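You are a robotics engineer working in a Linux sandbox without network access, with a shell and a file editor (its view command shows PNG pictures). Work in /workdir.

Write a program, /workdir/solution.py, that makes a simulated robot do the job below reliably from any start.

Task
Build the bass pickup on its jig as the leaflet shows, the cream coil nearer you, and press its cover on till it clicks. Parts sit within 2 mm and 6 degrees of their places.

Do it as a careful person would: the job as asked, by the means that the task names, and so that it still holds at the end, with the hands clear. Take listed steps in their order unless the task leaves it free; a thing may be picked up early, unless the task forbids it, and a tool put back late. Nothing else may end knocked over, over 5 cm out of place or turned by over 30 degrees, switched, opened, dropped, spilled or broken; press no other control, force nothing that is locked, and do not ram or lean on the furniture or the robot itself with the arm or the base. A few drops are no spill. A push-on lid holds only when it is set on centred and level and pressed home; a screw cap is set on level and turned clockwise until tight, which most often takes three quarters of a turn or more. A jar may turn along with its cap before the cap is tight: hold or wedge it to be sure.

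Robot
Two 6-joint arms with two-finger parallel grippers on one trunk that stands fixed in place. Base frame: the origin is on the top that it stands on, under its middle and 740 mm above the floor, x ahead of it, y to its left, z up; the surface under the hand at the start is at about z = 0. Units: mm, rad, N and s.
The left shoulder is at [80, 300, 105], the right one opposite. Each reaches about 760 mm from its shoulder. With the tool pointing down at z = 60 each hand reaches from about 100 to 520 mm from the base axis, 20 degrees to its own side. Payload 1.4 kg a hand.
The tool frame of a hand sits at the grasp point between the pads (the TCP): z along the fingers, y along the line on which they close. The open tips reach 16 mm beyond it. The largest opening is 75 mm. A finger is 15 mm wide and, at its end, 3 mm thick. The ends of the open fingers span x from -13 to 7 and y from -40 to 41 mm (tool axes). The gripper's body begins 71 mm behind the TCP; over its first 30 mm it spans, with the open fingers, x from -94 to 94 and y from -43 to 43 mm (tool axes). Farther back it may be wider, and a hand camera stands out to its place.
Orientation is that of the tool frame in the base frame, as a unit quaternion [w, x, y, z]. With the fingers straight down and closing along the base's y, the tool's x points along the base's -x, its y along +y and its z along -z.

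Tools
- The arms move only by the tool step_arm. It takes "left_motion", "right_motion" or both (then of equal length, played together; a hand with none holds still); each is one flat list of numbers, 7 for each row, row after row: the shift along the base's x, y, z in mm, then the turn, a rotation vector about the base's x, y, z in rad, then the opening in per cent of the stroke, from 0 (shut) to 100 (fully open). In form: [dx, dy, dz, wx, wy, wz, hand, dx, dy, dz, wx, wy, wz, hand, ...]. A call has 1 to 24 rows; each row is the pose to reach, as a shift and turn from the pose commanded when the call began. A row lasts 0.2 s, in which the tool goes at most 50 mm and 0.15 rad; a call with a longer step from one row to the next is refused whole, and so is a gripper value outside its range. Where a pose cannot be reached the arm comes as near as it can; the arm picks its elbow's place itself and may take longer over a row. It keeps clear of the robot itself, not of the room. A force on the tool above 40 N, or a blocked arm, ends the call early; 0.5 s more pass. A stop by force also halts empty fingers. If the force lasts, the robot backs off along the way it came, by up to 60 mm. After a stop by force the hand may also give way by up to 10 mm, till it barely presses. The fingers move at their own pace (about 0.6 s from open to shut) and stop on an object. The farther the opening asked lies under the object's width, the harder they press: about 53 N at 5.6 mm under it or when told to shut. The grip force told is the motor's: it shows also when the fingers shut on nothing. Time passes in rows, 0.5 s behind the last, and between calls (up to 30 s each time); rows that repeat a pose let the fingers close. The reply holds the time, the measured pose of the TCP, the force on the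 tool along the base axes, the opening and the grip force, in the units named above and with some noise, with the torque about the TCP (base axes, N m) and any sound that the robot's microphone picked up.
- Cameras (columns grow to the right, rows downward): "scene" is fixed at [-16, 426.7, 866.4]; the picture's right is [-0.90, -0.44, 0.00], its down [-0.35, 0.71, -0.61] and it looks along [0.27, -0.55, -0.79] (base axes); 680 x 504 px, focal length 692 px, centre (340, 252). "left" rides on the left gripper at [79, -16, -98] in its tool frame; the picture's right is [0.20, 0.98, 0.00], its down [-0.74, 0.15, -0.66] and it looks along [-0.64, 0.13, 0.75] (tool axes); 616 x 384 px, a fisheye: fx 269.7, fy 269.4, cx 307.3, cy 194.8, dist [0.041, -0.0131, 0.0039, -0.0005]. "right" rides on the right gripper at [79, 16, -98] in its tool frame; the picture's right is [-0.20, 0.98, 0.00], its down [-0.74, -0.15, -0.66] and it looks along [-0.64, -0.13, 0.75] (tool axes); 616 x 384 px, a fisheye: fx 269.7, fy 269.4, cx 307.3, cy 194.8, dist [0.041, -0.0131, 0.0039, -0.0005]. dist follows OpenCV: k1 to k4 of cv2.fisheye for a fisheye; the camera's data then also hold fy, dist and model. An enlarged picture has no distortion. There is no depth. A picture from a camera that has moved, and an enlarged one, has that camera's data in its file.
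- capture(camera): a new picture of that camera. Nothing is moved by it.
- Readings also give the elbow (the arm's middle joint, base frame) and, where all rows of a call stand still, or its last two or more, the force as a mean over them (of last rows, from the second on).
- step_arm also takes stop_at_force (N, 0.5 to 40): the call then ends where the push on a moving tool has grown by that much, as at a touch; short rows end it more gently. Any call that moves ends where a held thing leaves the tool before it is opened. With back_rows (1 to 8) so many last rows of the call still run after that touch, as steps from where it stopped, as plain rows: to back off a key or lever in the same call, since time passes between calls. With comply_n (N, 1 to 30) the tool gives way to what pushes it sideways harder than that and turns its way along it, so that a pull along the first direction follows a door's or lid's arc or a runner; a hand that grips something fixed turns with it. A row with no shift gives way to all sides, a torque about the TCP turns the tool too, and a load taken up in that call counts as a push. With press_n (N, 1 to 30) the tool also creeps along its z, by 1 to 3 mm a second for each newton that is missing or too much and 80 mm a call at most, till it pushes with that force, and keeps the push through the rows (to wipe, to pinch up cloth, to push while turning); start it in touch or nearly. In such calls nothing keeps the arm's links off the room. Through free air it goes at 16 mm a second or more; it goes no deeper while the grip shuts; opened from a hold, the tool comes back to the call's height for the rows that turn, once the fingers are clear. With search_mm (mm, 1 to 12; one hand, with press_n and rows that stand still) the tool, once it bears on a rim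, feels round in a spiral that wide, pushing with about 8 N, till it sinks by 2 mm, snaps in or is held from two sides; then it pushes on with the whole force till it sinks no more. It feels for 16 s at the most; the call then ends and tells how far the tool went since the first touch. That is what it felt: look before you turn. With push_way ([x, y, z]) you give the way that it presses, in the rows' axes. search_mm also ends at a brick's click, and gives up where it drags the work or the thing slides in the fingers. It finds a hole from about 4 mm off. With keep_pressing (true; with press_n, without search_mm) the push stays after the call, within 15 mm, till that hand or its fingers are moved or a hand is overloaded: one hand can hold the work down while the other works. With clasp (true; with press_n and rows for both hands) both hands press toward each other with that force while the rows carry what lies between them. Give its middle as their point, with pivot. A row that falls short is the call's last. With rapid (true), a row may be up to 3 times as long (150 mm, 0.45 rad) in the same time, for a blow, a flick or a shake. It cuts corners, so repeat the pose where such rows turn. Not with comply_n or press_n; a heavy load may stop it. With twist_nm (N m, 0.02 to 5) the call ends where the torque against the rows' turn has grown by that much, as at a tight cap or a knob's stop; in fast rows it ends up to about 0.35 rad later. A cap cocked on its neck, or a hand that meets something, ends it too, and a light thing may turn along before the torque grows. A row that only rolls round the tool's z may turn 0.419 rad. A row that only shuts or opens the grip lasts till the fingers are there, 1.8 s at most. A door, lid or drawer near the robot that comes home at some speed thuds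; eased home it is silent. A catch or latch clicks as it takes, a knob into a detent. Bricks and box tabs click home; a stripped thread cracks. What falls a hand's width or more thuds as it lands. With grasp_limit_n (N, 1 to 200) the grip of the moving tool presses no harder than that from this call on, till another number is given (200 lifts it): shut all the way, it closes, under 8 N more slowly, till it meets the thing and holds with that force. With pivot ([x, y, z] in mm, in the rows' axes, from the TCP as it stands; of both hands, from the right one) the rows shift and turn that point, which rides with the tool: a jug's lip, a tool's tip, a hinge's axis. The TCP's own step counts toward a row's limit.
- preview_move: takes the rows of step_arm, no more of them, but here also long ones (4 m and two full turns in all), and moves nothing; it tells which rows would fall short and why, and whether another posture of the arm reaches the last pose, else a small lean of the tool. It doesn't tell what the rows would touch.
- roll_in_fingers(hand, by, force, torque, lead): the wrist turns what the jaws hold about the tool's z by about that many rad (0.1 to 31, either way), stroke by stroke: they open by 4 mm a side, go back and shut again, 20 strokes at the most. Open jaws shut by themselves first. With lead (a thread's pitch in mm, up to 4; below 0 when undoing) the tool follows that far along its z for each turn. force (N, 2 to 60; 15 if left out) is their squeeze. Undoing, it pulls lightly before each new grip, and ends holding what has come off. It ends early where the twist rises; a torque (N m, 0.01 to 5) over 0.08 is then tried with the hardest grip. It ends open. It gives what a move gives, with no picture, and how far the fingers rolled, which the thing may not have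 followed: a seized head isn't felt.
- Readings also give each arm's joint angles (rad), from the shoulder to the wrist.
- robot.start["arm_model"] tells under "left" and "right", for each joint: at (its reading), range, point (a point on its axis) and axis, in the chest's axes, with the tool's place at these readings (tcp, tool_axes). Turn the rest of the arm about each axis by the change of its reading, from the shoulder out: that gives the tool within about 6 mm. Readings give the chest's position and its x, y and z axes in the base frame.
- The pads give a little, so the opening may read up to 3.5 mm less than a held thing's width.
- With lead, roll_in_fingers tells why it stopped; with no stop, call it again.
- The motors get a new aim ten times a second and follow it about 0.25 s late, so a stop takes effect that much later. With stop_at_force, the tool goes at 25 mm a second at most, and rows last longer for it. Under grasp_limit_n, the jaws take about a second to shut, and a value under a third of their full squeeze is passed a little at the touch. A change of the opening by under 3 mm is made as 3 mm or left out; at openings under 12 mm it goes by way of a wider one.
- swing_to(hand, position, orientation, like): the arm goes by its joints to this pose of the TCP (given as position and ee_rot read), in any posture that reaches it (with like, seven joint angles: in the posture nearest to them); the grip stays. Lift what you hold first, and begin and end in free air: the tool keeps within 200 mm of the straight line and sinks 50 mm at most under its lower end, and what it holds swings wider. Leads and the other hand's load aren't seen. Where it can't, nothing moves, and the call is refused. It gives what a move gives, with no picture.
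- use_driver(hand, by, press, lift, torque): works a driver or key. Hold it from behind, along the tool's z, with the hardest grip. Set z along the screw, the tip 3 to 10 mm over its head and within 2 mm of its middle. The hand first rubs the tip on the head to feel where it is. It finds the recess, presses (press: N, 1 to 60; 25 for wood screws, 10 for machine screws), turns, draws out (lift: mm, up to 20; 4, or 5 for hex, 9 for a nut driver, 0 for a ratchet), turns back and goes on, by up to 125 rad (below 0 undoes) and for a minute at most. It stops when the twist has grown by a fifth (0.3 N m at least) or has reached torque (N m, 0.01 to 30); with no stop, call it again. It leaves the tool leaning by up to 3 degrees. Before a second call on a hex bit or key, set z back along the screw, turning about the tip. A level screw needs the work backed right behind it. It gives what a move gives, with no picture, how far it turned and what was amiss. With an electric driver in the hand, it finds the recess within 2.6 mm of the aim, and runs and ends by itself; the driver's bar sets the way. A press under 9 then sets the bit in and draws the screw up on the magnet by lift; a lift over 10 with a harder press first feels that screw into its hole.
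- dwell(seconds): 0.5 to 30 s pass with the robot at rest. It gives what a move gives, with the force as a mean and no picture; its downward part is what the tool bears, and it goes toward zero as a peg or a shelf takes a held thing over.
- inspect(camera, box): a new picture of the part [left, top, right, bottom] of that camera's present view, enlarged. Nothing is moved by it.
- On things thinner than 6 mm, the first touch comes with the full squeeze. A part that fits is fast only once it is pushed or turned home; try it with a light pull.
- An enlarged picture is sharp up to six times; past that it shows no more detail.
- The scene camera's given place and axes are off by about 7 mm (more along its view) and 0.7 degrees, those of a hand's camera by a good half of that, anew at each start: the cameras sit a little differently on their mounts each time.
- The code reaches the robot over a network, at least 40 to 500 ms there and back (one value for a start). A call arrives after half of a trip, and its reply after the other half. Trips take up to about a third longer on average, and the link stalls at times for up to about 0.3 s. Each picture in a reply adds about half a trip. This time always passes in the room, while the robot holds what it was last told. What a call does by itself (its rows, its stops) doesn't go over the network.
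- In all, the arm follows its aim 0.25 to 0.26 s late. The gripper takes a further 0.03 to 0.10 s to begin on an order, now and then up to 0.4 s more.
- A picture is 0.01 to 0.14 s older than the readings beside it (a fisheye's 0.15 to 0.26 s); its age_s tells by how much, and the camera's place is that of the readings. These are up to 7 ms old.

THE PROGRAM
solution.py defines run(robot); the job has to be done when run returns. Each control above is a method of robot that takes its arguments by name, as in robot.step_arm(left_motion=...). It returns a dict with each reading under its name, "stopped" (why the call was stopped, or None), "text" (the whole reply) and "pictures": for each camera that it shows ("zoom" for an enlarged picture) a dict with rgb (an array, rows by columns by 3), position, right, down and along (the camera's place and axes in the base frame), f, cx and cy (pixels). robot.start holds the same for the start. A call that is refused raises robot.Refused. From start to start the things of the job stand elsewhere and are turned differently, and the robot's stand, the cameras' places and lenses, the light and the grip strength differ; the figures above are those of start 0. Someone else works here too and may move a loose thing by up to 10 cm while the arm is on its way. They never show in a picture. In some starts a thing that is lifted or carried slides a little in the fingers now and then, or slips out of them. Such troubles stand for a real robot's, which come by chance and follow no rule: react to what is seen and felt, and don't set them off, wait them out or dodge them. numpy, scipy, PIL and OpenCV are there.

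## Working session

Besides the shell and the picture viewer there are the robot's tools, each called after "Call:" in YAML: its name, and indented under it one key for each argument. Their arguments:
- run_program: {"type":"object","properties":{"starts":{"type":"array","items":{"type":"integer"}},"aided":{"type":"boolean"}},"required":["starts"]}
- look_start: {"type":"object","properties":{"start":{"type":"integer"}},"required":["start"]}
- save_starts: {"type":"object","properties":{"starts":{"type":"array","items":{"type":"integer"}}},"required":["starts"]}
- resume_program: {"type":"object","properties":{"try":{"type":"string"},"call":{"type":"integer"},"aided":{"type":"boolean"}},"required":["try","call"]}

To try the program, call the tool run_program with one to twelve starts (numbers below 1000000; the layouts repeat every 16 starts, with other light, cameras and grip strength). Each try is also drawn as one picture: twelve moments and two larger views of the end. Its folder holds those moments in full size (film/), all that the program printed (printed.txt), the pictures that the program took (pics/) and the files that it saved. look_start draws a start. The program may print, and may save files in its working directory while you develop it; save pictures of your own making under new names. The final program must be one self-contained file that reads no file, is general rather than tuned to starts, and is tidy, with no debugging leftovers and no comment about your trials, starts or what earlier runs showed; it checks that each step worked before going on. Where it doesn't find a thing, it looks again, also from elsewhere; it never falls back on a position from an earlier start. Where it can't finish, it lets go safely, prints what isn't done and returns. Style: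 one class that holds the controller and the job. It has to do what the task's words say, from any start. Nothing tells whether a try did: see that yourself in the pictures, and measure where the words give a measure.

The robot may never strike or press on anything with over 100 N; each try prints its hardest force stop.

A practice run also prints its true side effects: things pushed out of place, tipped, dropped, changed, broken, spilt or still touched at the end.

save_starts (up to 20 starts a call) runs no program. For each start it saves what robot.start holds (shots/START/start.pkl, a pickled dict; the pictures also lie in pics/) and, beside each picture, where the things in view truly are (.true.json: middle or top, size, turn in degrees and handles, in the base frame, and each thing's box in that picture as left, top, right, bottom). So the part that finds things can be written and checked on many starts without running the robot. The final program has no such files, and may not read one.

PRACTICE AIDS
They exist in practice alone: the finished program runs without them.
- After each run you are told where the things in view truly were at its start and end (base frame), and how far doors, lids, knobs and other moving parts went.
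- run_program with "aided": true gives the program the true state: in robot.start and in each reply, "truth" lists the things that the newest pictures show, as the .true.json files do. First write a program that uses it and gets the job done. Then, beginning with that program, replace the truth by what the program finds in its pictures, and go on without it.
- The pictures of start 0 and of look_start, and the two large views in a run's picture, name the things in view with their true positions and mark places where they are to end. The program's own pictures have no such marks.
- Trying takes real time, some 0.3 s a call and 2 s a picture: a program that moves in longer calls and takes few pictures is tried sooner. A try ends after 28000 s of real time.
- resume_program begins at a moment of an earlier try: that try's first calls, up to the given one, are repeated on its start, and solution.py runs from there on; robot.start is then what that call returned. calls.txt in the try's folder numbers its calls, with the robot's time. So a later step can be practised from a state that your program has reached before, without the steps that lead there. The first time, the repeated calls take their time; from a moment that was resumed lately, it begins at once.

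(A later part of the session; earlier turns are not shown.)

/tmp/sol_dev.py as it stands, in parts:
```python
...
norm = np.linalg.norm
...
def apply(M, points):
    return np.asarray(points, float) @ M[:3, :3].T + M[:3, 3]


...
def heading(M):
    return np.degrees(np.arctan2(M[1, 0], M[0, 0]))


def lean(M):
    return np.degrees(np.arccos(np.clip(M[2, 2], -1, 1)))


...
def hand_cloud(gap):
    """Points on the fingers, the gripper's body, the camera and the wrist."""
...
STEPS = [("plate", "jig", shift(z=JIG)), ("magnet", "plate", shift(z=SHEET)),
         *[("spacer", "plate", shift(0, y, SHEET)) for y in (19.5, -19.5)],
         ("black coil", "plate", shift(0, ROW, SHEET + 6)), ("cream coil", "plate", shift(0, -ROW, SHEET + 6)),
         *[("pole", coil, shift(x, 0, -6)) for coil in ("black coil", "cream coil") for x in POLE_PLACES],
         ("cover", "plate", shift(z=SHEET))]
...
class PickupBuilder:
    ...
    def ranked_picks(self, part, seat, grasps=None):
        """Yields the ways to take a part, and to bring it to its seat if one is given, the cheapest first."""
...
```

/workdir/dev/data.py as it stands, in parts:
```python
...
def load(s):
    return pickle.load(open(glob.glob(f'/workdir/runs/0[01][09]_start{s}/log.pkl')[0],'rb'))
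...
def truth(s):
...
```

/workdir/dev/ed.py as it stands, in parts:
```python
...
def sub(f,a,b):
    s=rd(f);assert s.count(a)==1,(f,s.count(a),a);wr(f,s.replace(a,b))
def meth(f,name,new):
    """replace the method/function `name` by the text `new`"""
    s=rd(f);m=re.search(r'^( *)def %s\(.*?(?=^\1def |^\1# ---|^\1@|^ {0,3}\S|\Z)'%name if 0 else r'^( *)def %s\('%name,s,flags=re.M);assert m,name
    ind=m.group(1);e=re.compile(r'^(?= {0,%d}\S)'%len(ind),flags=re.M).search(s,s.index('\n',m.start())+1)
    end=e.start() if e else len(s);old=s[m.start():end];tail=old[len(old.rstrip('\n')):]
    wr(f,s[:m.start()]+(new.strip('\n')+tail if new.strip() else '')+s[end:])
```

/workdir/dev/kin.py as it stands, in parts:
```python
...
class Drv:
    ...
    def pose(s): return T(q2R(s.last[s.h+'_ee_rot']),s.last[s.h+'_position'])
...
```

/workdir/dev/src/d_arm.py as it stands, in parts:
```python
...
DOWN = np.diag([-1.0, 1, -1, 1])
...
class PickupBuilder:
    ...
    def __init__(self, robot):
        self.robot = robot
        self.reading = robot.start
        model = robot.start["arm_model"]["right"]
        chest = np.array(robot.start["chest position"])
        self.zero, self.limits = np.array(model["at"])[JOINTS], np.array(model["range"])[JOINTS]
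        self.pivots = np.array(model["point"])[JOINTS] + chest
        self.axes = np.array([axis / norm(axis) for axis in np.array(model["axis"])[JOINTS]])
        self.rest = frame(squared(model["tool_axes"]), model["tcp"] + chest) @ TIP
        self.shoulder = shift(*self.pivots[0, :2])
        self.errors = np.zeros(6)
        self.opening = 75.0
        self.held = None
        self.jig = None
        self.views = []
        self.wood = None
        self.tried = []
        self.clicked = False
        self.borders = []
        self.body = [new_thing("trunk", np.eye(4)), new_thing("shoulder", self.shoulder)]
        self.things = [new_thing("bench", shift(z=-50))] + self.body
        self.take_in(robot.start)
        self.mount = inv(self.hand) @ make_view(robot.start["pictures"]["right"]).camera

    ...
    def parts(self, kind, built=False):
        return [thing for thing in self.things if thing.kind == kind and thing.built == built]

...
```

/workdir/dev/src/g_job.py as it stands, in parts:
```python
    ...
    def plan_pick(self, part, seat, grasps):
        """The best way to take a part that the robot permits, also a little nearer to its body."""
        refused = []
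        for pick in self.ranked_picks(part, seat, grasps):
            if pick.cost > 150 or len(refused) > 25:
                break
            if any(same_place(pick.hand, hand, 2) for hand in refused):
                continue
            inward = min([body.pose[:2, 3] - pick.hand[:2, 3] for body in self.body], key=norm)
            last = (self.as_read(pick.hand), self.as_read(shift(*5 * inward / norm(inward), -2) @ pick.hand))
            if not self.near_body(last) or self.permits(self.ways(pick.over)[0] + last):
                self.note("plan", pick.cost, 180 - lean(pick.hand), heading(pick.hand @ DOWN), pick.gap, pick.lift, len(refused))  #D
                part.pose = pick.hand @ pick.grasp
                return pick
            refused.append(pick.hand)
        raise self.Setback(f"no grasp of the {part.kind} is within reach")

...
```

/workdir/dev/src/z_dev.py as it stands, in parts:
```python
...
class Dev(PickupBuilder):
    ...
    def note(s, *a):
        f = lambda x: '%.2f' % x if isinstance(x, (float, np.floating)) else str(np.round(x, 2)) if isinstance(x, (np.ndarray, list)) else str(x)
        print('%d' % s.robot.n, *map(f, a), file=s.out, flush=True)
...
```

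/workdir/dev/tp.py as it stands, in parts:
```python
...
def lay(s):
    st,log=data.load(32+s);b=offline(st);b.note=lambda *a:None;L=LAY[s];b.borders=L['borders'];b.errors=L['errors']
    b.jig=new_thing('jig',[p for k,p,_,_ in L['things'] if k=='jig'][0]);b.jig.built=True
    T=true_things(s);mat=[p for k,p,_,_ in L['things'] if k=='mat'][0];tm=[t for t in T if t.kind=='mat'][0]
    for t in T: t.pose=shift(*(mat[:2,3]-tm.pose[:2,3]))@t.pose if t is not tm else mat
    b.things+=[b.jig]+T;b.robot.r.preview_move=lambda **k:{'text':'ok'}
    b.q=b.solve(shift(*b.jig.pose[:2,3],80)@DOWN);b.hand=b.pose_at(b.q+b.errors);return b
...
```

```bash
cd /workdir; cat dev/src/h_hand.py; cat dev/src/z_dev.py
```

```text
    # -------------------------------------------------------------------- handling

    def approach(self, part, seat, grasps):
        """Brings the open hand over a part; gives the hand's pose for the grasp in the part's frame."""
        for _ in range(3):
            self.rise()
            pick = self.plan_pick(part, seat, grasps)
            grip, over, self.opening = inv(pick.grasp), pick.over, pick.gap
            self.tried.append(pick.hand)
            upright = shift(*over[:3, 3]) @ turn(heading(over @ DOWN)) @ DOWN
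            self.travel(upright if lean(part.pose) > 45 and self.within_reach(upright) else over)
            if self.track(part, rough=True):
                if norm(offset(self.hand, over)[3:]) > 0.2:
                    self.travel(over)
                return grip
            self.tried.pop()
        raise self.Setback(f"the {part.kind} does not stay in one place")

    def feel_top(self, part, grip):
        """Touches a part with the shut fingers, as a picture tells its distance too roughly for a shallow grip."""
        top = apply(part.pose, (0, 0, KINDS[part.kind].top))
        sight = (self.hand @ self.mount)[:3, 3] - top
        R = (part.pose @ grip)[:3, :3]
        hand = frame(R, top - R @ [np.clip(-60 * R[2, 0], -5.6, 5.6), 0, 0.2])
        opening, self.opening = self.opening, 0
        self.glide(shift(z=4) @ hand, 2.5)
        higher = self.touch_down(2) - hand[2, 3]
        self.note("felt", higher, self.reading["right_wrist_force"])  #D
        self.glide(shift(z=7) @ self.hand, 4)
        self.set_opening(opening)
        if higher > 4.5 or top[2] + higher < KINDS[part.kind].top - 6:
            self.forget(part)
            raise self.Setback(f"the {part.kind} was not felt where it was seen")
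        part.pose = shift(*sight * higher / sight[2]) @ part.pose

    def reach_down(self, part, hand):
        """Lowers the open fingers beside a part; the joints stick and slip, so it may take several goes."""
        under, over = KINDS[part.kind].band
        self.glide(shift(z=6) @ hand, 6, stop_at_force=9)
        for _ in range(7):
            self.glide(hand, 4, stop_at_force=9)
            miss = self.hand[:3, 3] - hand[:3, 3]
            self.note("down", miss, self.reading["right_wrist_force"])  #D
            if norm(miss[:2]) < 2 and -under < miss[2] < over or miss[2] > 6:
                break
            if miss[2] > 0 and self.reading["right_wrist_force"][2] > 6:
                break
        if miss[2] > over + 1.2:
            raise self.Setback(f"the fingers did not get down beside the {part.kind}")

    def pick(self, part, seat, grasps=None):
        """Takes hold of a part, with one of the given grasps or with one that suits its seat."""
        kind = KINDS[part.kind]
        grip = self.approach(part, seat, grasps)
        self.glide(shift(z=min(kind.top - kind.grip, 8) + 7) @ part.pose @ grip, 15)
        if lean(part.pose) > 45:
            self.reach_down(part, shift(z=2) @ part.pose @ grip)
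            self.touch_down(2)
            self.note("bench", self.hand[2, 3] - (part.pose @ grip)[2, 3])  #D
            part.pose = shift(z=self.hand[2, 3] + 0.35 - (part.pose @ grip)[2, 3]) @ part.pose
        else:
            if not self.track(part, rough=False):
                raise self.Setback(f"the {part.kind} has moved")
            if kind.top - kind.grip < 5:
                self.feel_top(part, grip)
            self.reach_down(part, part.pose @ grip)
        self.close_on(part, span(part, inv(grip)))

    def close_on(self, part, width):
        """Shuts the fingers, which centre a part and square it up between them."""
        kind = KINDS[part.kind]
        self.set_opening(0, grasp_limit_n=kind.squeeze)
        self.note("grip", self.gap, self.reading["right_grip_force"])  #D
        if not width - 3.8 < self.gap < width + 0.7:
            self.set_opening(width + 12)
            self.forget(part)
            raise self.Setback(f"the fingers did not close on the {part.kind}")
        part.grasp = seen = inv(self.hand) @ part.pose
        if width == kind.width:
            middle = apply(seen, (0, 0, kind.grip))
            pitch = np.degrees(np.arctan2(-seen[0, 2], -seen[2, 2]))
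            part.grasp = shift(middle[0], 0, middle[2]) @ DOWN @ turn(0, pitch) @ shift(z=-kind.grip)
        self.note("grasp", offset(part.grasp, seen) * [1, 1, 1, 57, 57, 57])  #D
        self.held, part.home = part, self.hand
        self.take_in(self.reading)

    def aim(self, host, local):
        """From a new picture, the pose that the held part has to reach."""
        view = self.look(WIDE if host is self.jig else CLOSE)
        self.sight_held(view)
        drift = self.sight_build(view)
        if host is self.jig:
            return drift @ host.pose @ local
        view.camera = inv(drift) @ view.camera
        return drift @ self.fit(view, host, spread(0.25, 0.05, 0.05, 0.25), 2).pose @ local

    def line_up(self, host, local):
        """Brings the held part to just over its seat, and gives that seat."""
        part, kind = self.held, KINDS[self.held.kind]
        ends = corners(*kind.blocks[0][3:5], 0, 0)
        for look in range(4):
            seat = self.aim(host, local)
            above = part.pose[2, 3] - seat[2, 3]
            miss = np.abs(apply(shift(z=-above) @ part.pose, ends) - apply(seat, ends)).max()
            self.note("aim", offset(seat, part.pose) * [1, 1, 1, 57, 57, 57], miss)  #D
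            if look == 3 or miss < 0.5 * look + (0.9 if part.kind == "pole" else 0.4) and above < kind.lead + 7:
                return seat
            self.glide(shift(z=kind.lead + 4.5) @ seat @ inv(part.grasp), 12, shake=True)

    def feel_jig(self, hand, point):
        """Gives the level at which the hand truly has a pose over the jig, where it bears with `point`.

        It is felt on the free strip of the jig's top, which the arm's errors shift alike.
        """
        x, y, _ = apply(inv(self.jig.pose), point)
        way = apply(self.jig.pose, (x, np.copysign(39, y), JIG)) - point
        start = self.hand
        self.glide(shift(*way[:2]) @ start)
        self.glide(shift(*way) @ shift(z=6) @ hand, 12, shake=True)
        level = self.touch_down() - way[2]
        self.note("jig", level - hand[2, 3])  #D
        self.glide(shift(*way[:2]) @ start, 12)
        self.glide(start)
        return level

    def stands_at(self, level):
        """Corrects how the held part hangs in the fingers, knowing the level that it stands on."""
        part, kind = self.held, KINDS[self.held.kind]
        sight = (self.hand @ self.mount)[:3, 3] - apply(part.pose, (-kind.blocks[0][3], 0, kind.top))
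        self.note("stands", level - part.pose[2, 3])  #D
        part.pose = shift(*sight * (level - part.pose[2, 3]) / sight[2]) @ part.pose
        part.grasp = inv(self.hand) @ part.pose

    def wiggle(self, host, local, radius, caught):
        """Circles and twists the held part under a light push till it drops in; gives its height over the seat."""
        part, kind = self.held, KINDS[self.held.kind]
        seat = self.line_up(host, local)
        self.glide(shift(z=kind.lead + 1) @ seat @ inv(part.grasp), 2.5)
        if part.kind == "pole":
            self.play([self.pose_at(self.q)] * 2, press_n=4, search_mm=2 + radius, push_way=[0, 0, -1])
        else:
            flat, k = frame(self.hand[:3, :3].T), np.arange(24)
            sizes = radius * np.clip(np.minimum(k - 1, 11 - k / 2) / 4, 0, 1)
            circle = np.c_[np.cos(k), np.sin(k), np.sin(1.6 * k) / 2] * sizes[:, None]
            self.bear_down(2 + radius / 3, [flat @ shift(x, y) @ turn(yaw) @ inv(flat) for x, y, yaw in circle])
        self.note("at", offset(seat, part.pose) * [1, 1, 1, 57, 57, 57], self.reading["right_wrist_force"])  #D
        height = part.pose[2, 3] - seat[2, 3]
        if part.kind == "pole" and caught < height < kind.lead + 4:
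            self.stands_at(seat[2, 3] + kind.lead)
        return height

    def tip_in(self, host, local, radius):
        """Feeds one end of a held bar into its bracket, then lowers the other while it sways."""
        part = self.held

        def posture(along, across, yaw, tip):
            return shift(along - 34, across) @ turn(yaw, -tip) @ shift(34)

        entry, moves = posture(3.5, 0, 0, 3.5), []
        self.line_up(host, local @ entry)
        self.touch_down(2.5)
        for k in range(72):
            sway = np.sin(k * np.pi / 4)
            moves.append(posture(np.interp(k, (0, 20, 62, 69), (3.5, -4, -3, 0)),
                                 sway * (2.5 + 0.6 * radius) * np.interp(k, (26, 33), (1, 0)),
                                 sway * (0.5 + radius) * np.interp(k, (30, 34, 60, 69), (0, 1, 1, 0)),
                                 np.interp(k, (28, 34, 62), (3.5, 2, 0))))
        self.bear_down(2, [part.grasp @ inv(entry) @ move @ inv(part.grasp) for move in moves])

    def insert(self, part, host, local, caught):
        """Works the held part into its seat till it is less than `caught` above it."""
        for radius in (2, 2.5, 3.5, 2.5):
            if part.kind in BARS:
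                seat = host.pose @ local
                floor = self.feel_jig(seat @ inv(part.grasp), seat[:3, 3])
                self.tip_in(host, local, radius)
                height = self.touch_down() - floor
            else:
                height = self.wiggle(host, local, radius, caught)
            self.note("HEIGHT", height, caught, self.reading["right_wrist_force"])  #D
            if height < caught:
                return
            self.glide(shift(z=18 if part.kind in BARS else 6) @ self.hand, 5)
        raise self.Setback(f"the {part.kind} does not go into its seat")

    def place(self, part, host, local):
        """Carries the held part to its seat and lets it go there; one that slips over its seat may be in it."""
        kind = KINDS[part.kind]
        self.rise()
        self.sight_held(self.look(CLOSE))
        plan = self.plan_release(part, part.grasp, host.pose @ local)
        if not plan:
            raise self.Setback(f"the {part.kind} cannot be brought to its seat as it is held")
        _, hand, pose, lift = plan
        self.travel(shift(z=max(kind.lead + 12, CRUISE - pose[2, 3])) @ hand)
        try:
            self.insert(part, host, inv(host.pose) @ pose, min(kind.caught, lift + 5) if part.kind == "pole" else kind.caught)
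        except self.Setback as setback:
            if self.held or norm(self.hand[:2, 3] - hand[:2, 3]) > 10:
                raise
            self.note("SETBACK at seat", setback)  #D
            self.things.append(part)
        self.let_go(part)

    def let_go(self, part):
        self.held = None
        self.set_opening(max(span(part, part.grasp) + 6, 12.5))
        self.glide(shift(z=22) @ self.hand, 6)

    def put_down(self, hand):
        """Lowers the held part toward this pose of the hand till it rests, and lets it go."""
        over = self.raised(hand, max(CRUISE - hand[2, 3], 20))
        self.travel(shift(z=20) @ hand if over is None else over)
        self.glide(shift(z=6) @ hand, 10, stop_at_force=9)
        self.touch_down(2)
        self.let_go(self.held)

    def set_aside(self, part, attitude, grasps):
        """Sets the held part down where there is room for these grasps."""
        spot = self.free_spot(part, attitude, [part.grasp] + grasps)
        self.note("aside", spot[:3, 3], heading(spot))  #D
        self.put_down(spot @ inv(part.grasp))
        part.pose = spot

    def make_room(self, pole, seat):
        """Moves a lying pole into the open, by its sides or its ends, unless it can be set upright from where it is."""
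        pick = next(self.ranked_picks(pole, seat), None)
        if pick is None or pick.cost > 36 or pole.misses > 2:
            sides = lying_grasp(90, 12)
            self.pick(pole, None, [(sides, 0), (turn(90) @ sides, 2), (shift(3) @ turn(90) @ sides, 3)])
            self.set_aside(pole, shift(z=4.75) @ turn(0, -90) @ shift(z=-12), [lying_grasp(55)])

    def turn_over(self, spacer):
        """Rolls a held spacer that lies on its side a quarter turn, holding it by its ends."""
        first, last = (inv(shift(0, -1, 3.6) @ turn(90, -tilt) @ DOWN) for tilt in (-30, 42))
        self.set_aside(spacer, np.eye(4), [first, last])
        self.pick(spacer, None, [(first, 0)] )
        spot = spacer.pose
        self.put_down(spot @ inv(last))
        spacer.pose = spot

    def press(self, part, seat, force, spots):
        """Pushes with the shut fingers on spots along a part; gives its height over the seat as felt then."""
        top = apply(seat, (0, 0, KINDS[part.kind].top))
        above = max(part.pose[2, 3] - seat[2, 3], 0)
        options = [(tilt, shift(*top) @ turn(heading(self.jig.pose) + yaw, -tilt) @ DOWN)
                   for yaw in (180, 0) for tilt in (0, 10)]
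        plan = self.best_reachable(options, 20)
        if not plan:
            raise self.Setback(f"the {part.kind} cannot be reached to press it")
        self.set_opening(0)
        self.travel(shift(z=above + 20) @ plan[1])
        heights = []
        for x in spots:
            aside = shift(*x * seat[:3, 0])
            hand = aside @ plan[1]
            self.glide(shift(z=above + 20) @ hand)
            level = self.feel_jig(hand, apply(aside, top))
            self.glide(shift(z=above + 6) @ hand, 8, shake=True)
            self.touch_down()
            self.bear_down(force, [np.eye(4)] * 12)
            self.note("press", force, offset(hand, self.hand)[:3], self.reading["right_wrist_force"])  #D
            heights.append(self.touch_down() - level)
            self.note("FELT", heights[-1])  #D
            self.glide(shift(z=20) @ self.hand, 8)
        return max(heights)

    def snap_on(self, cover, seat):
        """Presses the cover in its middle, and then toward its ends, till it clicks."""
        for spot in (0, -19, 19, 0):
            if not self.clicked:
                self.press(cover, seat, 30, [spot])

    def seat_error(self, part, seat):
        """Looks at a part that was let go: how well it shows, and how far it is beside and over its seat."""
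        view = self.look(CLOSE)
        view.camera = inv(self.sight_build(view)) @ view.camera
        fits = []
        for z in np.linspace(0, min(KINDS[part.kind].lead, 12), 4):
            part.pose = shift(z=z) @ seat
            if part.kind == "pole":
                fit = self.fit(view, part, spread(0.25, 2, 0.3, 0.1), 4)
            else:
                part.pose = self.fit(view, part, spread(1.5, 1.5, 1, 1.5), 4).pose
                fit = self.fit(view, part, spread(0.3, 0.3, 0.4, 0.3), 2)
            fits.append((fit.share - 0.004 * z, fit.pose))
        share, part.pose = max(fits, key=lambda fit: fit[0])
        ends = corners(*KINDS[part.kind].blocks[0][3:5], 0, 0)
        miss = np.abs(apply(inv(seat) @ part.pose, ends) - ends)
        self.note("SEAT", offset(seat, part.pose) * [1, 1, 1, 57, 57, 57], miss[:, :2].max(), miss[:, 2].max(), [f[0] for f in fits])  #D
        return share, miss[:, :2].max(), miss[:, 2].max()

    # --------------------------------------------------------------------- the job

    def settle(self, part, seat):
        """Makes sure that a part that was let go is home; where the picture leaves doubt, a push tells."""
        share, across, height = self.seat_error(part, seat)
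        if share < 0.6 and part.kind != "pole":
            self.forget(part)
            raise self.Setback(f"the {part.kind} does not show in its seat")
        if across > 2.5:
            home = False
        elif part.kind == "cover":
            self.snap_on(part, seat)
            home = self.clicked
        elif share < 0.6 or across > 1.1 or height > 1.3:
            height = self.press(part, seat, 8, (-27, 27) if part.kind in BARS else (0,))
            if height < -1.8:
                self.forget(part)
                raise self.Setback(f"the {part.kind} is not felt in its seat")
            home = height < KINDS[part.kind].proud
            if part.kind == "pole":
                part.pose = shift(z=height) @ seat
        else:
            home = True
        if not home:
            part.rating, part.misses = np.inf, 0
            raise self.Setback(f"the {part.kind} is not home")
        if across < 1.1 and part.kind != "pole":
            seat = shift(*part.pose[:2, 3], seat[2, 3]) @ turn(heading(part.pose))
        part.pose, part.built = seat, True

    def build(self, kind, host, local):
        """Takes a part of this kind to its place on the host, trying again after setbacks."""
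        self.tried, self.clicked, seat = [], False, host.pose @ local
        for _ in range(10):
            try:
                if self.held:
                    self.put_down(self.held.home)
                part = self.choose(kind)
                self.note("==", kind, part.pose[:3, 3], lean(part.pose), self.reading["t"])  #D
                part.misses += 1
                if lean(part.pose) > 45:
                    self.make_room(part, seat)
                self.pick(part, seat)
                if kind == "spacer" and self.gap > ON_ITS_SIDE:
                    self.turn_over(part)
                    self.pick(part, seat)
                self.place(part, host, local)
                return self.settle(part, seat)
            except (self.Setback, self.robot.Refused) as setback:
                print(f"Trying again: {setback}.")
                self.note("SETBACK", setback)  #D
        raise self.Setback(f"the {kind} could not be put in its place")

    def prepare(self):
        """Finds the jig, calibrates the arm on it and maps the parts."""
        self.park_left_arm()
        for aside in (0, 12, -8):
            try:
                self.survey(aside)
                self.find_jig()
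                self.calibrate()
                return self.find_parts()
            except self.Setback as setback:
                print(f"Looking again: {setback}.")
                self.note("SETBACK", setback)  #D
        raise self.Setback("the bench could not be surveyed")

    def withdraw(self):
        """Sets down what the hand still holds and takes the hand clear of the work."""
        if self.held:
            self.put_down(self.held.home)
        self.rise()
        self.glide(shift(z=30) @ self.hand)

    def run(self):
        steps = list(STEPS)
        try:
            self.prepare()
            while steps:
                kind, host, local = steps[0]
                self.build(kind, self.parts(host, built=True)[0], local)
                steps.pop(0)
            print("The pickup is built and its cover has clicked home.")
        except (self.Setback, self.robot.Refused) as setback:
            print(f"Stopped: {setback}. Not fitted: {', '.join(kind for kind, _, _ in steps)}.")
        try:
            self.withdraw()
        except (self.Setback, self.robot.Refused) as setback:
            print(f"The hand is not clear of the work: {setback}.")


import sys, pickle, time, traceback, os
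sys.path.insert(0, '/workdir/dev')
np.set_printoptions(precision=2, suppress=True, linewidth=200)


class Counter:
    def __init__(s, r): s.r = r; s.n = 0; s.start = r.start; s.Refused = r.Refused
    def __getattr__(s, k):
        f = getattr(s.r, k)
        def g(**kw):
            s.n += 1
            return f(**kw)
        return g


class Dev(PickupBuilder):
    def __init__(s, robot):
        s.rec = []; s.out = open('notes.txt', 'w'); s.npic = 0
        super().__init__(Counter(robot))
    def note(s, *a):
        f = lambda x: '%.2f' % x if isinstance(x, (float, np.floating)) else str(np.round(x, 2)) if isinstance(x, (np.ndarray, list)) else str(x)
        print('%d' % s.robot.n, *map(f, a), file=s.out, flush=True)
    def odd(s, options):
        ex = [l for l in s.reading['text'].split('\n') if not l.startswith(('t:', 'left_', 'right_', 'chest', 'right joints allow', 'left joints allow'))]
        if ex or s.reading['stopped']: s.note('!!', s.reading['stopped'], ' / '.join(ex)[:170])
    def seen(s, view):
        view.n = s.robot.n
        s.rec.append(dict(n=view.n, q=view.q, gap=view.gap, camera=view.camera, f=view.f, centre=view.centre, fits=[], held=s.held.kind if s.held else None,
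                          things=[(t.kind, t.pose, t.built) for t in s.things]))
    def fitted(s, view, part, fit, edges=None):
        for r in s.rec[::-1]:
            if r['n'] == view.n:
                r['fits'].append((part.kind if part else 'build', view.camera, part.pose if part else None, fit.pose, fit.share, fit.count,
                                  (edges if part is None else s.open_edges(view, part)).astype(np.float32))); break
        if view.n == s.robot.n: s.note('  fit', part.kind if part else 'build', fit.share, fit.count, *([offset(part.pose, fit.pose) * [1, 1, 1, 57, 57, 57]] if part else []))
    def save(s):
        pickle.dump(dict(rec=s.rec, errors=s.errors, mount=s.mount, jig=s.jig and s.jig.pose, start={k: v for k, v in s.robot.start.items()},
                         things=[(t.kind, t.pose, t.built) for t in s.things], wood=s.wood, borders=s.borders), open('log.pkl', 'wb'))
    @classmethod
    def resumed(cls, robot, run, call):
        import glob
        L = pickle.load(open(glob.glob('/workdir/runs/' + run.replace('_', '_start'))[0] + '/log.pkl', 'rb'))
        now = robot.start; robot.start = L['start']; s = cls(robot); s.robot.n = call
        s.errors, s.mount = L['errors'], L['mount']
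        for k in ('wood',):
            if L.get(k) is not None: setattr(s, k, L[k])
        if isinstance(L.get('borders'), list): s.borders = L['borders']
        r = [r for r in L['rec'] if r['n'] <= call][-1]
        s.things = [new_thing(k, p) for k, p, _ in r['things']]
        for t, (_, _, b) in zip(s.things, r['things']): t.built = b; t.rating = 0.5
        s.jig = s.parts('jig', True)[0]; s.body = s.parts('trunk') + s.parts('shoulder')
        if 'right_ee_rot' not in now: now = robot.dwell(seconds=0.5)
        s.take_in(now); s.opening = 0 if r['held'] else s.gap
        if r['held']:
            hand = s.pose_at(r['q'] + s.errors)
            s.held = min(s.parts(r['held']), key=lambda t: norm(t.pose[:3, 3] - hand[:3, 3]))
            s.held.grasp = inv(hand) @ s.held.pose; s.held.home = None; s.take_in(now)
        return s


RESUME = None
exec(open('/workdir/dev/hook.py').read())


def run(robot):
    d = Hook.resumed(robot, *RESUME) if RESUME else Hook(robot)
    try:
        d.run()
    except Exception:
        print(traceback.format_exc()[-500:]); d.note(traceback.format_exc()[-600:])
    d.note('END t', d.reading['t']); d.save()
```

```bash
cd /workdir; cat dev/tp.py; cat dev/tf.py; cat dev/sim.py; cat dev/ed.py; cat dev/build.py; cat dev/hook.py
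```

```text
exec(open('/workdir/dev/sim.py').read())
LAY={**pickle.load(open('/workdir/dev/laya.pkl','rb')),**pickle.load(open('/workdir/dev/layb.pkl','rb'))}
def lay(s):
    st,log=data.load(32+s);b=offline(st);b.note=lambda *a:None;L=LAY[s];b.borders=L['borders'];b.errors=L['errors']
    b.jig=new_thing('jig',[p for k,p,_,_ in L['things'] if k=='jig'][0]);b.jig.built=True
    T=true_things(s);mat=[p for k,p,_,_ in L['things'] if k=='mat'][0];tm=[t for t in T if t.kind=='mat'][0]
    for t in T: t.pose=shift(*(mat[:2,3]-tm.pose[:2,3]))@t.pose if t is not tm else mat
    b.things+=[b.jig]+T;b.robot.r.preview_move=lambda **k:{'text':'ok'}
    b.q=b.solve(shift(*b.jig.pose[:2,3],80)@DOWN);b.hand=b.pose_at(b.q+b.errors);return b
if __name__=='__main__':
  for s in map(int,sys.argv[1:]):
    b=lay(s);o=[];t0=time.time()
    for kind,host,local in STEPS:
        seat=b.parts(host,True)[0].pose@local;part=min(b.parts(kind),key=lambda p:lean(p.pose)>45);at=apply(part.pose,(0,0,12*(kind=='pole')))
        try:
            p=b.plan_pick(part,seat,None);w=b.ways(p.over)[0];pts=b.sweep(w)[1]
            if p.cost>6: o.append('%s%s(%d,%d) c%.0f t%.0f w%d r%.0f%s'%(kind[:3],'L'*int(lean(part.pose)>45),*at[:2],p.cost,180-lean(p.hand),len(w),b.headroom(pts).min(),' NB'*int(b.near_body([b.as_read(p.hand)]))))
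        except b.Setback as e: o.append('%s(%d,%d) NONE'%(kind,*at[:2]))
        part.pose,part.built=seat,True
    print(s,'%.0fs'%(time.time()-t0),' | '.join(o),flush=True)
exec(open('/workdir/dev/sim.py').read())
for a in sys.argv[1:]:
    b=recal(run_builder(a));t=time.time();b.find_parts();report(b,int(a.split('_')[1]))
print('%.0fs'%(time.time()-t))
# offline helpers: a builder without a robot
import sys,os,subprocess,glob,json;sys.path.insert(0,'/workdir/dev')
subprocess.run(['python3','/workdir/dev/build.py','dev','/tmp/sol_dev.py'],stdout=subprocess.DEVNULL);exec(compile(open('/tmp/sol_dev.py').read(),'/tmp/sol_dev.py','exec'))
import data
os.chdir('/tmp')
class Fake:
    Refused=Exception
    def __init__(s,st): s.start=st
def offline(st):
    b=Hook(Fake(st));b.out=sys.stdout;return b
TR=pickle.load(open('/workdir/dev/truth.pkl','rb'))
def old_builder(s):
    """builder with the old survey logs, calibrated"""
    st,log=data.load(s);b=offline(st);b.note=lambda *a:None;b.fitted=lambda *a:None;b.all=[];b.fviews=[]
    for l in log:
        if l.get('kind') in('survey','cal','finger'):
            b.take_in(l['reading']);v=make_view(l['pic']);v.q,v.gap,v.n=b.q,b.gap,-1;b.set_camera(v);(b.fviews if l['kind']=='finger' else b.all).append(v)
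    b.views=b.all[:9];return b
def run_builder(run):
    run=glob.glob('/workdir/runs/'+run.replace('_','_start'))[0];L=pickle.load(open(run+'/log.pkl','rb'));b=offline(L['start']);b.note=lambda *a:None;b.fitted=lambda *a:None
    F=sorted(glob.glob(f'{run}/pics/*_zoom.png'),key=lambda f:int(os.path.basename(f).split('_')[0]));b.L=L
    def view(i):
        r=L['rec'][i];v=Record(rgb=cv2.GaussianBlur(cv2.imread(F[i])[:,:,::-1].astype(np.float32),(0,0),.6),f=r['f'],centre=r['centre'],mask=np.zeros((616,616),np.uint8),q=r['q'],gap=r['gap'],n=r['n']);b.set_camera(v);return v
    b.view=view;k=[i for i,r in enumerate(L['rec']) if r['f']>500][0];b.all=[view(i) for i in range(k)];b.fviews=[view(i) for i in range(k,k+3)];b.views=b.all[:len(SURVEY)];return b
def recal(b):
    it=iter(b.all[len(b.views):]);fv=iter(b.fviews if len(b.fviews)==3 else [b.fviews[k] for k in(4,1,0)]);n=[len(b.all)-len(b.views)]
    def look(box=WIDE):
        v=next(fv) if box==FINGERS else next(it);b.gap=v.gap;return v
    def wr(p):
        n[0]-=1;return n[0]>=0
    b.look=look;b.travel=lambda p:None;b.set_opening=lambda w:None;b.within_reach=wr;b.find_jig();b.calibrate()
    for k in('look','travel','set_opening','within_reach'): del b.__dict__[k]
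    return b
def true_things(s):
    out=[]
    for t in TR[32+s%16]:
        if t['name'] in NAMES:
            k=NAMES[t['name']];c=np.array(t['centre']);P=shift(c[0],c[1],t['foot_top_z'][0])@turn(t['yaw'])
            if k=='pole' and c[2]<6: P=shift(c[0],c[1],4.75)@turn(t['yaw'],90)@shift(z=-12)
            out.append(new_thing(k,P))
    return out
def report(b,s):
    T=true_things(s);mid=lambda t:apply(t.pose,(0,0,12 if t.kind=='pole' else 0));o=[]
    d=np.median([mid(b.parts(k)[0])-mid([t for t in T if t.kind==k][0]) for k in('magnet','cover','mat') if b.parts(k)],0)*[1,1,0]
    ok=lambda p,t:p.kind==t.kind and norm((mid(p)-mid(t)-d)[:2])<15
    for t in T:
        m=[p for p in b.things if ok(p,t)]
        if not m: o.append('MISS %s %d,%d'%(t.kind,*t.pose[:2,3]))
        elif t.kind=='pole' and abs(mid(m[0])[2]-mid(t)[2])>3: o.append('LEVEL %d,%d'%(*t.pose[:2,3],))
    o+=['false %s %d,%d,%d:%.2f'%(p.kind,*mid(p),p.rating) for p in b.things[4:] if not any(ok(p,t) for t in T)]
    print(s,s%16,*['%s %.2f'%(k[:3],min(p.rating for p in b.parts(k))) for k in('plate','cover','black coil','cream coil','magnet','spacer') if b.parts(k)],'pole',np.array([p.rating for p in b.parts('pole') if any(ok(p,t) for t in T)][-3:]),*o,flush=True)
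def mapped(run,call=None):
    b=run_builder(run);L=b.L;b.errors,b.mount=L['errors'],L['mount']
    T=L['things'] if call is None else [r for r in L['rec'] if r['n']<=call][-1]['things']
    b.things=[new_thing(k,p) for k,p,_ in T]
    for t,(k,p,bu) in zip(b.things,T): t.built=bu
    b.borders,b.wood=L.get('borders') if isinstance(L.get('borders'),list) else [],L.get('wood')
    b.jig=b.parts('jig',True)[0];b.note=print;b.robot.r.preview_move=lambda **k:{'text':'ok'}
    b.q=b.solve(shift(*b.jig.pose[:2,3],80)@DOWN);b.hand=b.pose_at(b.q+b.errors);return b
import re
def rd(f): return open('/workdir/dev/src/'+f.replace('.py','')+'.py').read()
def wr(f,s): open('/workdir/dev/src/'+f.replace('.py','')+'.py','w').write(s)
def sub(f,a,b):
    s=rd(f);assert s.count(a)==1,(f,s.count(a),a);wr(f,s.replace(a,b))
def meth(f,name,new):
    """replace the method/function `name` by the text `new`"""
    s=rd(f);m=re.search(r'^( *)def %s\(.*?(?=^\1def |^\1# ---|^\1@|^ {0,3}\S|\Z)'%name if 0 else r'^( *)def %s\('%name,s,flags=re.M);assert m,name
    ind=m.group(1);e=re.compile(r'^(?= {0,%d}\S)'%len(ind),flags=re.M).search(s,s.index('\n',m.start())+1)
    end=e.start() if e else len(s);old=s[m.start():end];tail=old[len(old.rstrip('\n')):]
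    wr(f,s[:m.start()]+(new.strip('\n')+tail if new.strip() else '')+s[end:])
import sys,glob,re
mode=sys.argv[1] if len(sys.argv)>1 else 'dev'
F=sorted(glob.glob('/workdir/dev/src/[a-y]_*.py'));s=''.join(open(f).read() for f in F)
if mode=='dev': s+=open('/workdir/dev/src/z_dev.py').read().replace("exec(open('/workdir/dev/hook.py').read())",open('/workdir/dev/hook.py').read())
else: s=''.join(l for l in s.splitlines(True) if not l.rstrip().endswith('#D'))+'\n\ndef run(robot):\n    PickupBuilder(robot).run()\n'
open(sys.argv[2] if len(sys.argv)>2 else '/workdir/solution.py','w').write(s);compile(s,'solution','exec');print(mode,s.count('\n'),'lines')
NAMES={'base plate':'plate','bar magnet':'magnet','maple spacer':'spacer','cream coil':'cream coil','black coil':'black coil','pole piece':'pole','pickup cover':'cover','pickup parts board':'mat'}
class Hook(Dev):
    def build(s,*a):
        try: return super().build(*a)
        finally: s.save()
```

```bash
cd /workdir; python3 - <<'E'
import json,glob
for s in range(16):
    fs=glob.glob(f'shots/{s}/pics/*scene*.true.json')
    d=json.load(open(fs[0]))
    th=d if isinstance(d,list) else d.get('things',d)
    out=[]
    for t in th:
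        n=t.get('name')
        if any(k in n for k in ('pole','coil','spacer','magnet','cover','plate')): continue
        out.append('%s %s %s'%(n[:14],t.get('middle') or t.get('top'),t.get('size')))
    print(s,'; '.join(out))
E
```

```text
0 soundhole humi None [21.0, 21.0, 74.0]
1 guitar polish  None [32.0, 32.0, 90.0]
2 guitar polish  None [32.0, 32.0, 90.0]
3 guitar polish  None [32.0, 32.0, 90.0]
4 guitar polish  None [32.0, 32.0, 90.0]
5 guitar polish  None [32.0, 32.0, 90.0]
6 guitar polish  None [32.0, 32.0, 90.0]
7 guitar polish  None [32.0, 32.0, 90.0]
8 guitar polish  None [32.0, 32.0, 90.0]
9 guitar polish  None [32.0, 32.0, 90.0]
10 guitar polish  None [32.0, 32.0, 90.0]
11 pickup parts b None [380.0, 124.0, 15.0]
12 soundhole humi None [21.0, 21.0, 74.0]
13 guitar polish  None [32.0, 32.0, 90.0]
14 soundhole humi None [21.0, 21.0, 74.0]
15 leaflet None [420.0, 193.0, 265.0]
```

```bash
cd /workdir; python3 - <<'E'
import pickle,numpy as np
TR=pickle.load(open('dev/truth.pkl','rb'))
LAY={**pickle.load(open('/workdir/dev/laya.pkl','rb')),**pickle.load(open('/workdir/dev/layb.pkl','rb'))}
for s in range(16):
    out=[]
    for t in TR[32+s]:
        n=t['name']
        if any(k in n for k in ('pole','coil','spacer','magnet','cover','plate','board','jig')): continue
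        out.append('%s %s'%(n[:10],np.round(t['centre']).astype(int).tolist()))
    print(s,'; '.join(out), [(np.round(n[:2],2).tolist(),round(d)) for n,d in LAY[s]['borders']])
E
```

```text
0 soundhole  [408, -418, 37]; long tone  [401, 605, 7]; string wax [290, -418, 34]; guitar pol [349, -418, 45] [([1.0, 0.0], 509), ([-0.02, -1.0], 359)]
1 guitar pol [399, -468, 45]; short tone [279, 593, 7]; string wax [340, -468, 34] [([1.0, 0.0], 551), ([0.0, -1.0], 414)]
2 guitar pol [399, -468, 45]; short tone [279, 593, 7]; string wax [340, -468, 34] [([1.0, 0.02], 530), ([0.0, -1.0], 410)]
3 guitar pol [399, -418, 45]; short tone [279, 643, 7]; fret oil b [281, -418, 37]; string wax [340, -418, 34]; soundhole  [458, -418, 37] [([1.0, -0.02], 540), ([0.0, -1.0], 363)]
4 guitar pol [399, -418, 45]; short tone [279, 643, 7]; fret oil b [281, -418, 37]; string wax [340, -418, 34] [([1.0, 0.0], 553), ([0.0, -1.0], 367)]
5 guitar pol [399, -468, 45]; short tone [279, 593, 7]; string wax [340, -468, 34] [([1.0, -0.02], 546), ([0.0, -1.0], 412)]
6 guitar pol [399, -468, 45]; short tone [279, 593, 7]; string wax [340, -468, 34] [([1.0, -0.03], 568), ([0.0, -1.0], 409)]
7 guitar pol [399, -468, 45]; short tone [279, 593, 7]; string wax [340, -468, 34] [([1.0, -0.03], 528), ([0.0, -1.0], 414)]
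8 guitar pol [399, -468, 45]; short tone [279, 593, 7]; string wax [340, -468, 34] [([1.0, -0.02], 551), ([-0.02, -1.0], 414)]
9 guitar pol [399, -418, 45]; short tone [279, 643, 7]; fret oil b [281, -418, 37]; string wax [340, -418, 34] [([1.0, -0.02], 549), ([0.0, -1.0], 362)]
10 guitar pol [399, -468, 45]; short tone [279, 593, 7]; string wax [340, -468, 34] [([1.0, 0.02], 546), ([0.0, -1.0], 412)]
11 short tone [279, 543, 7] [([1.0, 0.02], 539), ([0.0, -1.0], 462)]
12 soundhole  [408, -418, 37]; long tone  [401, 605, 7]; string wax [290, -418, 34]; guitar pol [349, -418, 45] [([1.0, 0.0], 511), ([0.0, -1.0], 360)]
13 guitar pol [399, -468, 45]; short tone [279, 593, 7]; string wax [340, -468, 34] [([1.0, -0.02], 556), ([-0.02, -1.0], 411)]
14 soundhole  [408, -468, 37]; short tone [229, 593, 7]; guitar pol [349, -468, 45] [([1.0, 0.03], 494), ([0.0, -1.0], 411)]
15 leaflet [541, 423, 133]; soundhole  [358, -468, 37]; guitar pol [299, -468, 45]; leaflet [541, -132, 133]; long tone  [351, 555, 7]; transverse [339, 593, 9] [([1.0, -0.02], 446), ([0.0, -1.0], 416)]
```

```bash
cd /workdir; python3 - <<'E'
exec(open('/workdir/dev/ed.py').read())
meth('d_arm','inland','''
    def inland(self, points, ahead=0, beside=0):
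        """How far points lie inside the bench's borders, with some room added beyond each."""
        rooms = [distance - points @ normal + (ahead if normal[0] > 0.7 else beside) for normal, distance in self.borders]
        return np.min(rooms + [np.full(points.shape[:-1], 1000)], axis=0)
''')
meth('d_arm','headroom','''
    def headroom(self, points):
        """How far points lie from what may stand beyond the borders: a leaning leaflet ahead, bottles at the side."""
        z = points[..., 2]
        return self.inland(points, 0.6 * z, 33 + 3 * np.maximum(z - 95, 0))
''')
E
(python3 dev/tp.py 0 1 2 3 4 5 6 7 > /tmp/a.txt 2>&1 &) ; sleep 2; python3 dev/tp.py 8 9 10 11 12 13 14 15; sleep 3; cat /tmp/a.txt
```

```text
8 20s pol(495,65) c8 t25 w1 r69
9 21s pol(507,68) c11 t32 w1 r66 | polL(494,-264) c22 t42 w1 r93
10 23s pla(127,6) c19 t25 w1 r283 NB
11 22s pla(455,-56) c49 t0 w1 r93
12 23s pla(456,-230) c50 t0 w1 r48 | polL(290,89) c23 t35 w1 r214 | cov(354,-346) c146 t20 w1 r-3
13 25s pla(258,12) c22 t18 w1 r278
14 25s pla(177,74) c6 t0 w1 r273 NB
15 24s 
0 20s pol(416,126) c8 t25 w1 r95
1 20s 
2 19s 
3 18s polL(280,-182) c21 t42 w1 r169
4 21s pla(434,82) c52 t32 w1 r111
5 22s 
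6 21s 
7 20s polL(434,-337) c23 t42 w1 r52
```

```bash
cd /workdir; cat > /tmp/t.py <<'E'
import sys;sys.argv=sys.argv[:1]
__name__='x'
exec(open('/workdir/dev/tp.py').read())
b=lay(12)
for kind,host,local in STEPS[:-1]:
    seat=b.parts(host,True)[0].pose@local;part=b.parts(kind)[0];part.pose,part.built=seat,True
kind,host,local=STEPS[-1];seat=b.parts(host,True)[0].pose@local;part=b.parts(kind)[0]
print(part.pose[:3,3],heading(part.pose),b.borders)
bott=[(408,-418,10.5,74),(349,-418,16,90),(290,-418,14,68)]
for i,p in zip(range(12),b.ranked_picks(part,seat)):
    c=hand_cloud(p.gap);pts=apply(p.hand,c);h=b.headroom(pts);k=(h+0.07*c[:,2]).argmin()
    true=min(np.maximum(norm(pts[:,:2]-[x,y],axis=1)-r,pts[:,2]-t).min() for x,y,r,t in bott)
    print('%.0f t%.0f h%.0f gap%.0f'%(p.cost,180-lean(p.hand),heading(p.hand@DOWN),p.gap),p.hand[:3,3],'worst',c[k],pts[k],h[k],'true %.0f'%true)
for t in TR[44]:
    if 'pole' not in t['name']: print(t)
E
python3 /tmp/t.py
```

```text
[ 354.58 -346.94    0.  ] -178.0 [(array([1., 0., 0.]), np.float64(511.1583131985765)), (array([ 0., -1.,  0.]), np.float64(359.9662926371363))]
146 t20 h2 gap57 [ 381.57 -345.99   10.92] worst [  7.  -55.5 -70. ] [ 400.86 -400.85   79.09] -7.888402578327316 true 7
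146 t20 h2 gap57 [ 372.57 -346.31   10.92] worst [  7.  -55.5 -70. ] [ 391.86 -401.17   79.09] -8.20249804864983 true 8
148 t20 h2 gap57 [ 363.58 -346.62   10.92] worst [  7.  -55.5 -70. ] [ 382.87 -401.48   79.09] -8.516593518972343 true 7
148 t10 h2 gap57 [ 381.57 -345.99    9.97] worst [  7.  -55.5 -70. ] [ 388.76 -401.28   80.12] -8.310750826406945 true 7
148 t10 h2 gap57 [ 372.57 -346.31    9.97] worst [  7.  -55.5 -70. ] [ 379.77 -401.59   80.12] -8.624846296729459 true 8
149 t10 h2 gap57 [ 363.58 -346.62    9.97] worst [  7.  -55.5 -70. ] [ 370.77 -401.91   80.12] -8.938941767051972 true 7
150 t20 h2 gap57 [ 354.58 -346.94   10.92] worst [  7.  -55.5 -70. ] [ 373.87 -401.8    79.09] -8.830688989294856 true 7
151 t0 h2 gap57 [ 381.57 -345.99    9.  ] worst [  7.  -55.5 -70. ] [ 376.51 -401.7    79.  ] -8.738678619094287 true 7
152 t0 h2 gap57 [ 372.57 -346.31    9.  ] worst [  7.  -55.5 -70. ] [ 367.51 -402.02   79.  ] -9.0527740894168 true 8
152 t10 h2 gap57 [ 354.58 -346.94    9.97] worst [  7.  -55.5 -70. ] [ 361.78 -402.22   80.12] -9.253037237374485 true 4
153 t0 h2 gap57 [ 363.58 -346.62    9.  ] worst [  7.  -55.5 -70. ] [ 358.52 -402.33   79.  ] -9.366869559739314 true 2
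154 t20 h2 gap57 [ 345.59 -347.25   10.92] worst [  7.  -55.5 -70. ] [ 364.88 -402.11   79.09] -9.14478445961737 true 6
{'name': 'base plate', 'centre': [454.0, -231.0, 11.0], 'size': [124.0, 54.0, 14.0], 'yaw': -89.0, 'tilt': 9, 'foot_top_z': [0.0, 22.0]}
{'name': 'bar magnet', 'centre': [324.0, 36.0, 18.0], 'size': [68.0, 12.0, 6.0], 'yaw': -90.0, 'tilt': 0, 'foot_top_z': [15.0, 21.0]}
{'name': 'maple spacer', 'centre': [413.0, -82.0, 18.0], 'size': [68.0, 5.0, 6.0], 'yaw': -90.0, 'tilt': 0, 'foot_top_z': [15.0, 21.0]}
{'name': 'maple spacer', 'centre': [379.0, -82.0, 18.0], 'size': [68.0, 5.0, 6.0], 'yaw': -90.0, 'tilt': 0, 'foot_top_z': [15.0, 21.0]}
{'name': 'cream coil', 'centre': [114.0, 109.0, 7.0], 'size': [88.0, 22.0, 13.0], 'yaw': -96.0, 'tilt': 0, 'foot_top_z': [0.0, 13.0]}
{'name': 'black coil', 'centre': [98.0, -85.0, 7.0], 'size': [88.0, 22.0, 13.0], 'yaw': -46.0, 'tilt': 0, 'foot_top_z': [0.0, 13.0]}
{'name': 'pickup cover', 'centre': [352.0, -347.0, 11.0], 'size': [96.0, 52.0, 22.0], 'yaw': -178.0, 'tilt': 0, 'foot_top_z': [0.0, 22.0]}
{'name': 'soundhole humidifier', 'centre': [408.0, -418.0, 37.0], 'size': [21.0, 21.0, 74.0], 'yaw': -90.0, 'tilt': 0, 'foot_top_z': [0.0, 74.0]}
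{'name': 'pickup parts board', 'centre': [367.0, -82.0, 8.0], 'size': [380.0, 124.0, 15.0], 'yaw': -90.0, 'tilt': 0, 'foot_top_z': [0.0, 15.0]}
{'name': 'long tone bar', 'centre': [401.0, 605.0, 7.0], 'size': [133.0, 6.0, 14.0], 'yaw': 0.0, 'tilt': 0, 'foot_top_z': [0.0, 14.0]}
{'name': 'string wax stick', 'centre': [290.0, -418.0, 34.0], 'size': [18.0, 18.0, 68.0], 'yaw': -90.0, 'tilt': 0, 'foot_top_z': [0.0, 68.0]}
{'name': 'guitar polish bottle', 'centre': [349.0, -418.0, 45.0], 'size': [32.0, 32.0, 90.0], 'yaw': -90.0, 'tilt': 0, 'foot_top_z': [0.0, 90.0]}
```

```bash
cd /workdir; python3 - <<'E'
exec(open('/workdir/dev/ed.py').read())
sub('g_job','pick.cost > 150 or','pick.cost > 250 or')
E
ls runs; (python3 dev/tf.py 025_103 025_127 019_101  > /tmp/a.txt 2>&1 &) ; sleep 2; python3 dev/tf.py 025_105 019_107 025_116 2>&1 | tail; sleep 3; cat /tmp/a.txt
```

```text
002_start1
003_start4
005_start8
006_start8
007_start1
007_start17
007_start4
008_start3
009_start32
009_start33
009_start34
009_start35
009_start36
009_start37
009_start38
009_start39
010_start40
010_start41
010_start42
010_start43
010_start44
010_start45
010_start46
010_start47
011_start33
011_start40
011_start46
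012_start0
013_start49
013_start56
014_start49
014_start56
015_start65
015_start67
015_start70
015_start72
015_start74
015_start77
016_start81
016_start83
016_start86
016_start90
017_start81
018_start97
018_start99
019_start100
019_start101
019_start107
019_start111
020_start111
021_start111
022_start107
023_start107
024_start107
025_start103
025_start105
025_start116
025_start127
026_start116
105 9 pla 0.61 cov 0.66 bla 0.05 cre 0.31 mag 0.56 spa 0.65 pole [0.54 0.45 0.37] MISS black coil 161,38 false black coil 153,6,0:0.05 false pole 525,71,4:0.21 false pole 231,169,12:0.20 false pole -48,-227,4:0.16
107 11 pla 0.15 cov 0.60 bla 0.65 cre 0.35 mag 0.61 spa 0.58 pole [0.32 0.22 0.2 ] LEVEL 462,-236 false pole 37,-449,4:0.31
116 4 pla 0.47 cov 0.53 bla 0.70 cre 0.66 mag 0.69 spa 0.77 pole [0.47 0.46 0.4 ] false pole 467,90,12:0.27 false pole 120,-370,12:0.27 false pole 456,31,20:0.18
23s
103 7 pla 0.59 cov 0.73 bla 0.66 cre 0.69 mag 0.63 spa 0.70 pole [0.54 0.48 0.47] false pole 87,-402,4:0.28 false pole 219,117,12:0.26 false pole -29,-255,4:0.18
127 15 pla 0.73 cov 0.70 bla 0.66 cre 0.76 mag 0.67 spa 0.76 pole [0.48 0.47 0.38] false pole 439,198,12:0.23 false pole 103,-402,4:0.22 false pole -29,-248,4:0.19
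101 5 pla 0.50 cov 0.63 bla 0.54 cre 0.65 mag 0.53 spa 0.70 pole [0.55 0.54 0.52] false pole 86,-401,4:0.27 false pole 223,118,12:0.27 false pole 476,-83,20:0.21
22s
```

```bash
cd /workdir; python3 - <<'E'
exec(open('/workdir/dev/ed.py').read())
sub('d_arm','''        self.reading = robot.start
        model''','''        self.troubles = (self.Setback, robot.Refused, ValueError)
        self.reading = robot.start
        model''')
sub('h_hand','''            except (self.Setback, self.robot.Refused) as setback:
                print(f"Trying again: {setback}.")
                self.note("SETBACK", setback)  #D''','''            except self.troubles as setback:
                print(f"Trying again: {setback}.")
                self.note("SETBACK", setback, traceback.format_exc()[-500:] * (not isinstance(setback, self.Setback)))  #D''')
sub('h_hand','''            except self.Setback as setback:
                print(f"Looking again: {setback}.")
                self.note("SETBACK", setback)  #D''','''            except self.troubles as setback:
                print(f"Looking again: {setback}.")
                self.note("SETBACK", setback, traceback.format_exc()[-500:] * (not isinstance(setback, self.Setback)))  #D''')
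sub('h_hand','''        except (self.Setback, self.robot.Refused) as setback:
            print(f"Stopped''','''        except Exception as setback:
            self.note("STOP", traceback.format_exc()[-500:])  #D
            print(f"Stopped''')
sub('h_hand','''        except (self.Setback, self.robot.Refused) as setback:
            print(f"The hand is not''','''        except self.troubles as setback:
            print(f"The hand is not''')
sub('h_hand','[(first, 0)] )','[(first, 0)])')
E
python3 dev/build.py dev
```

```text
dev 1753 lines
```

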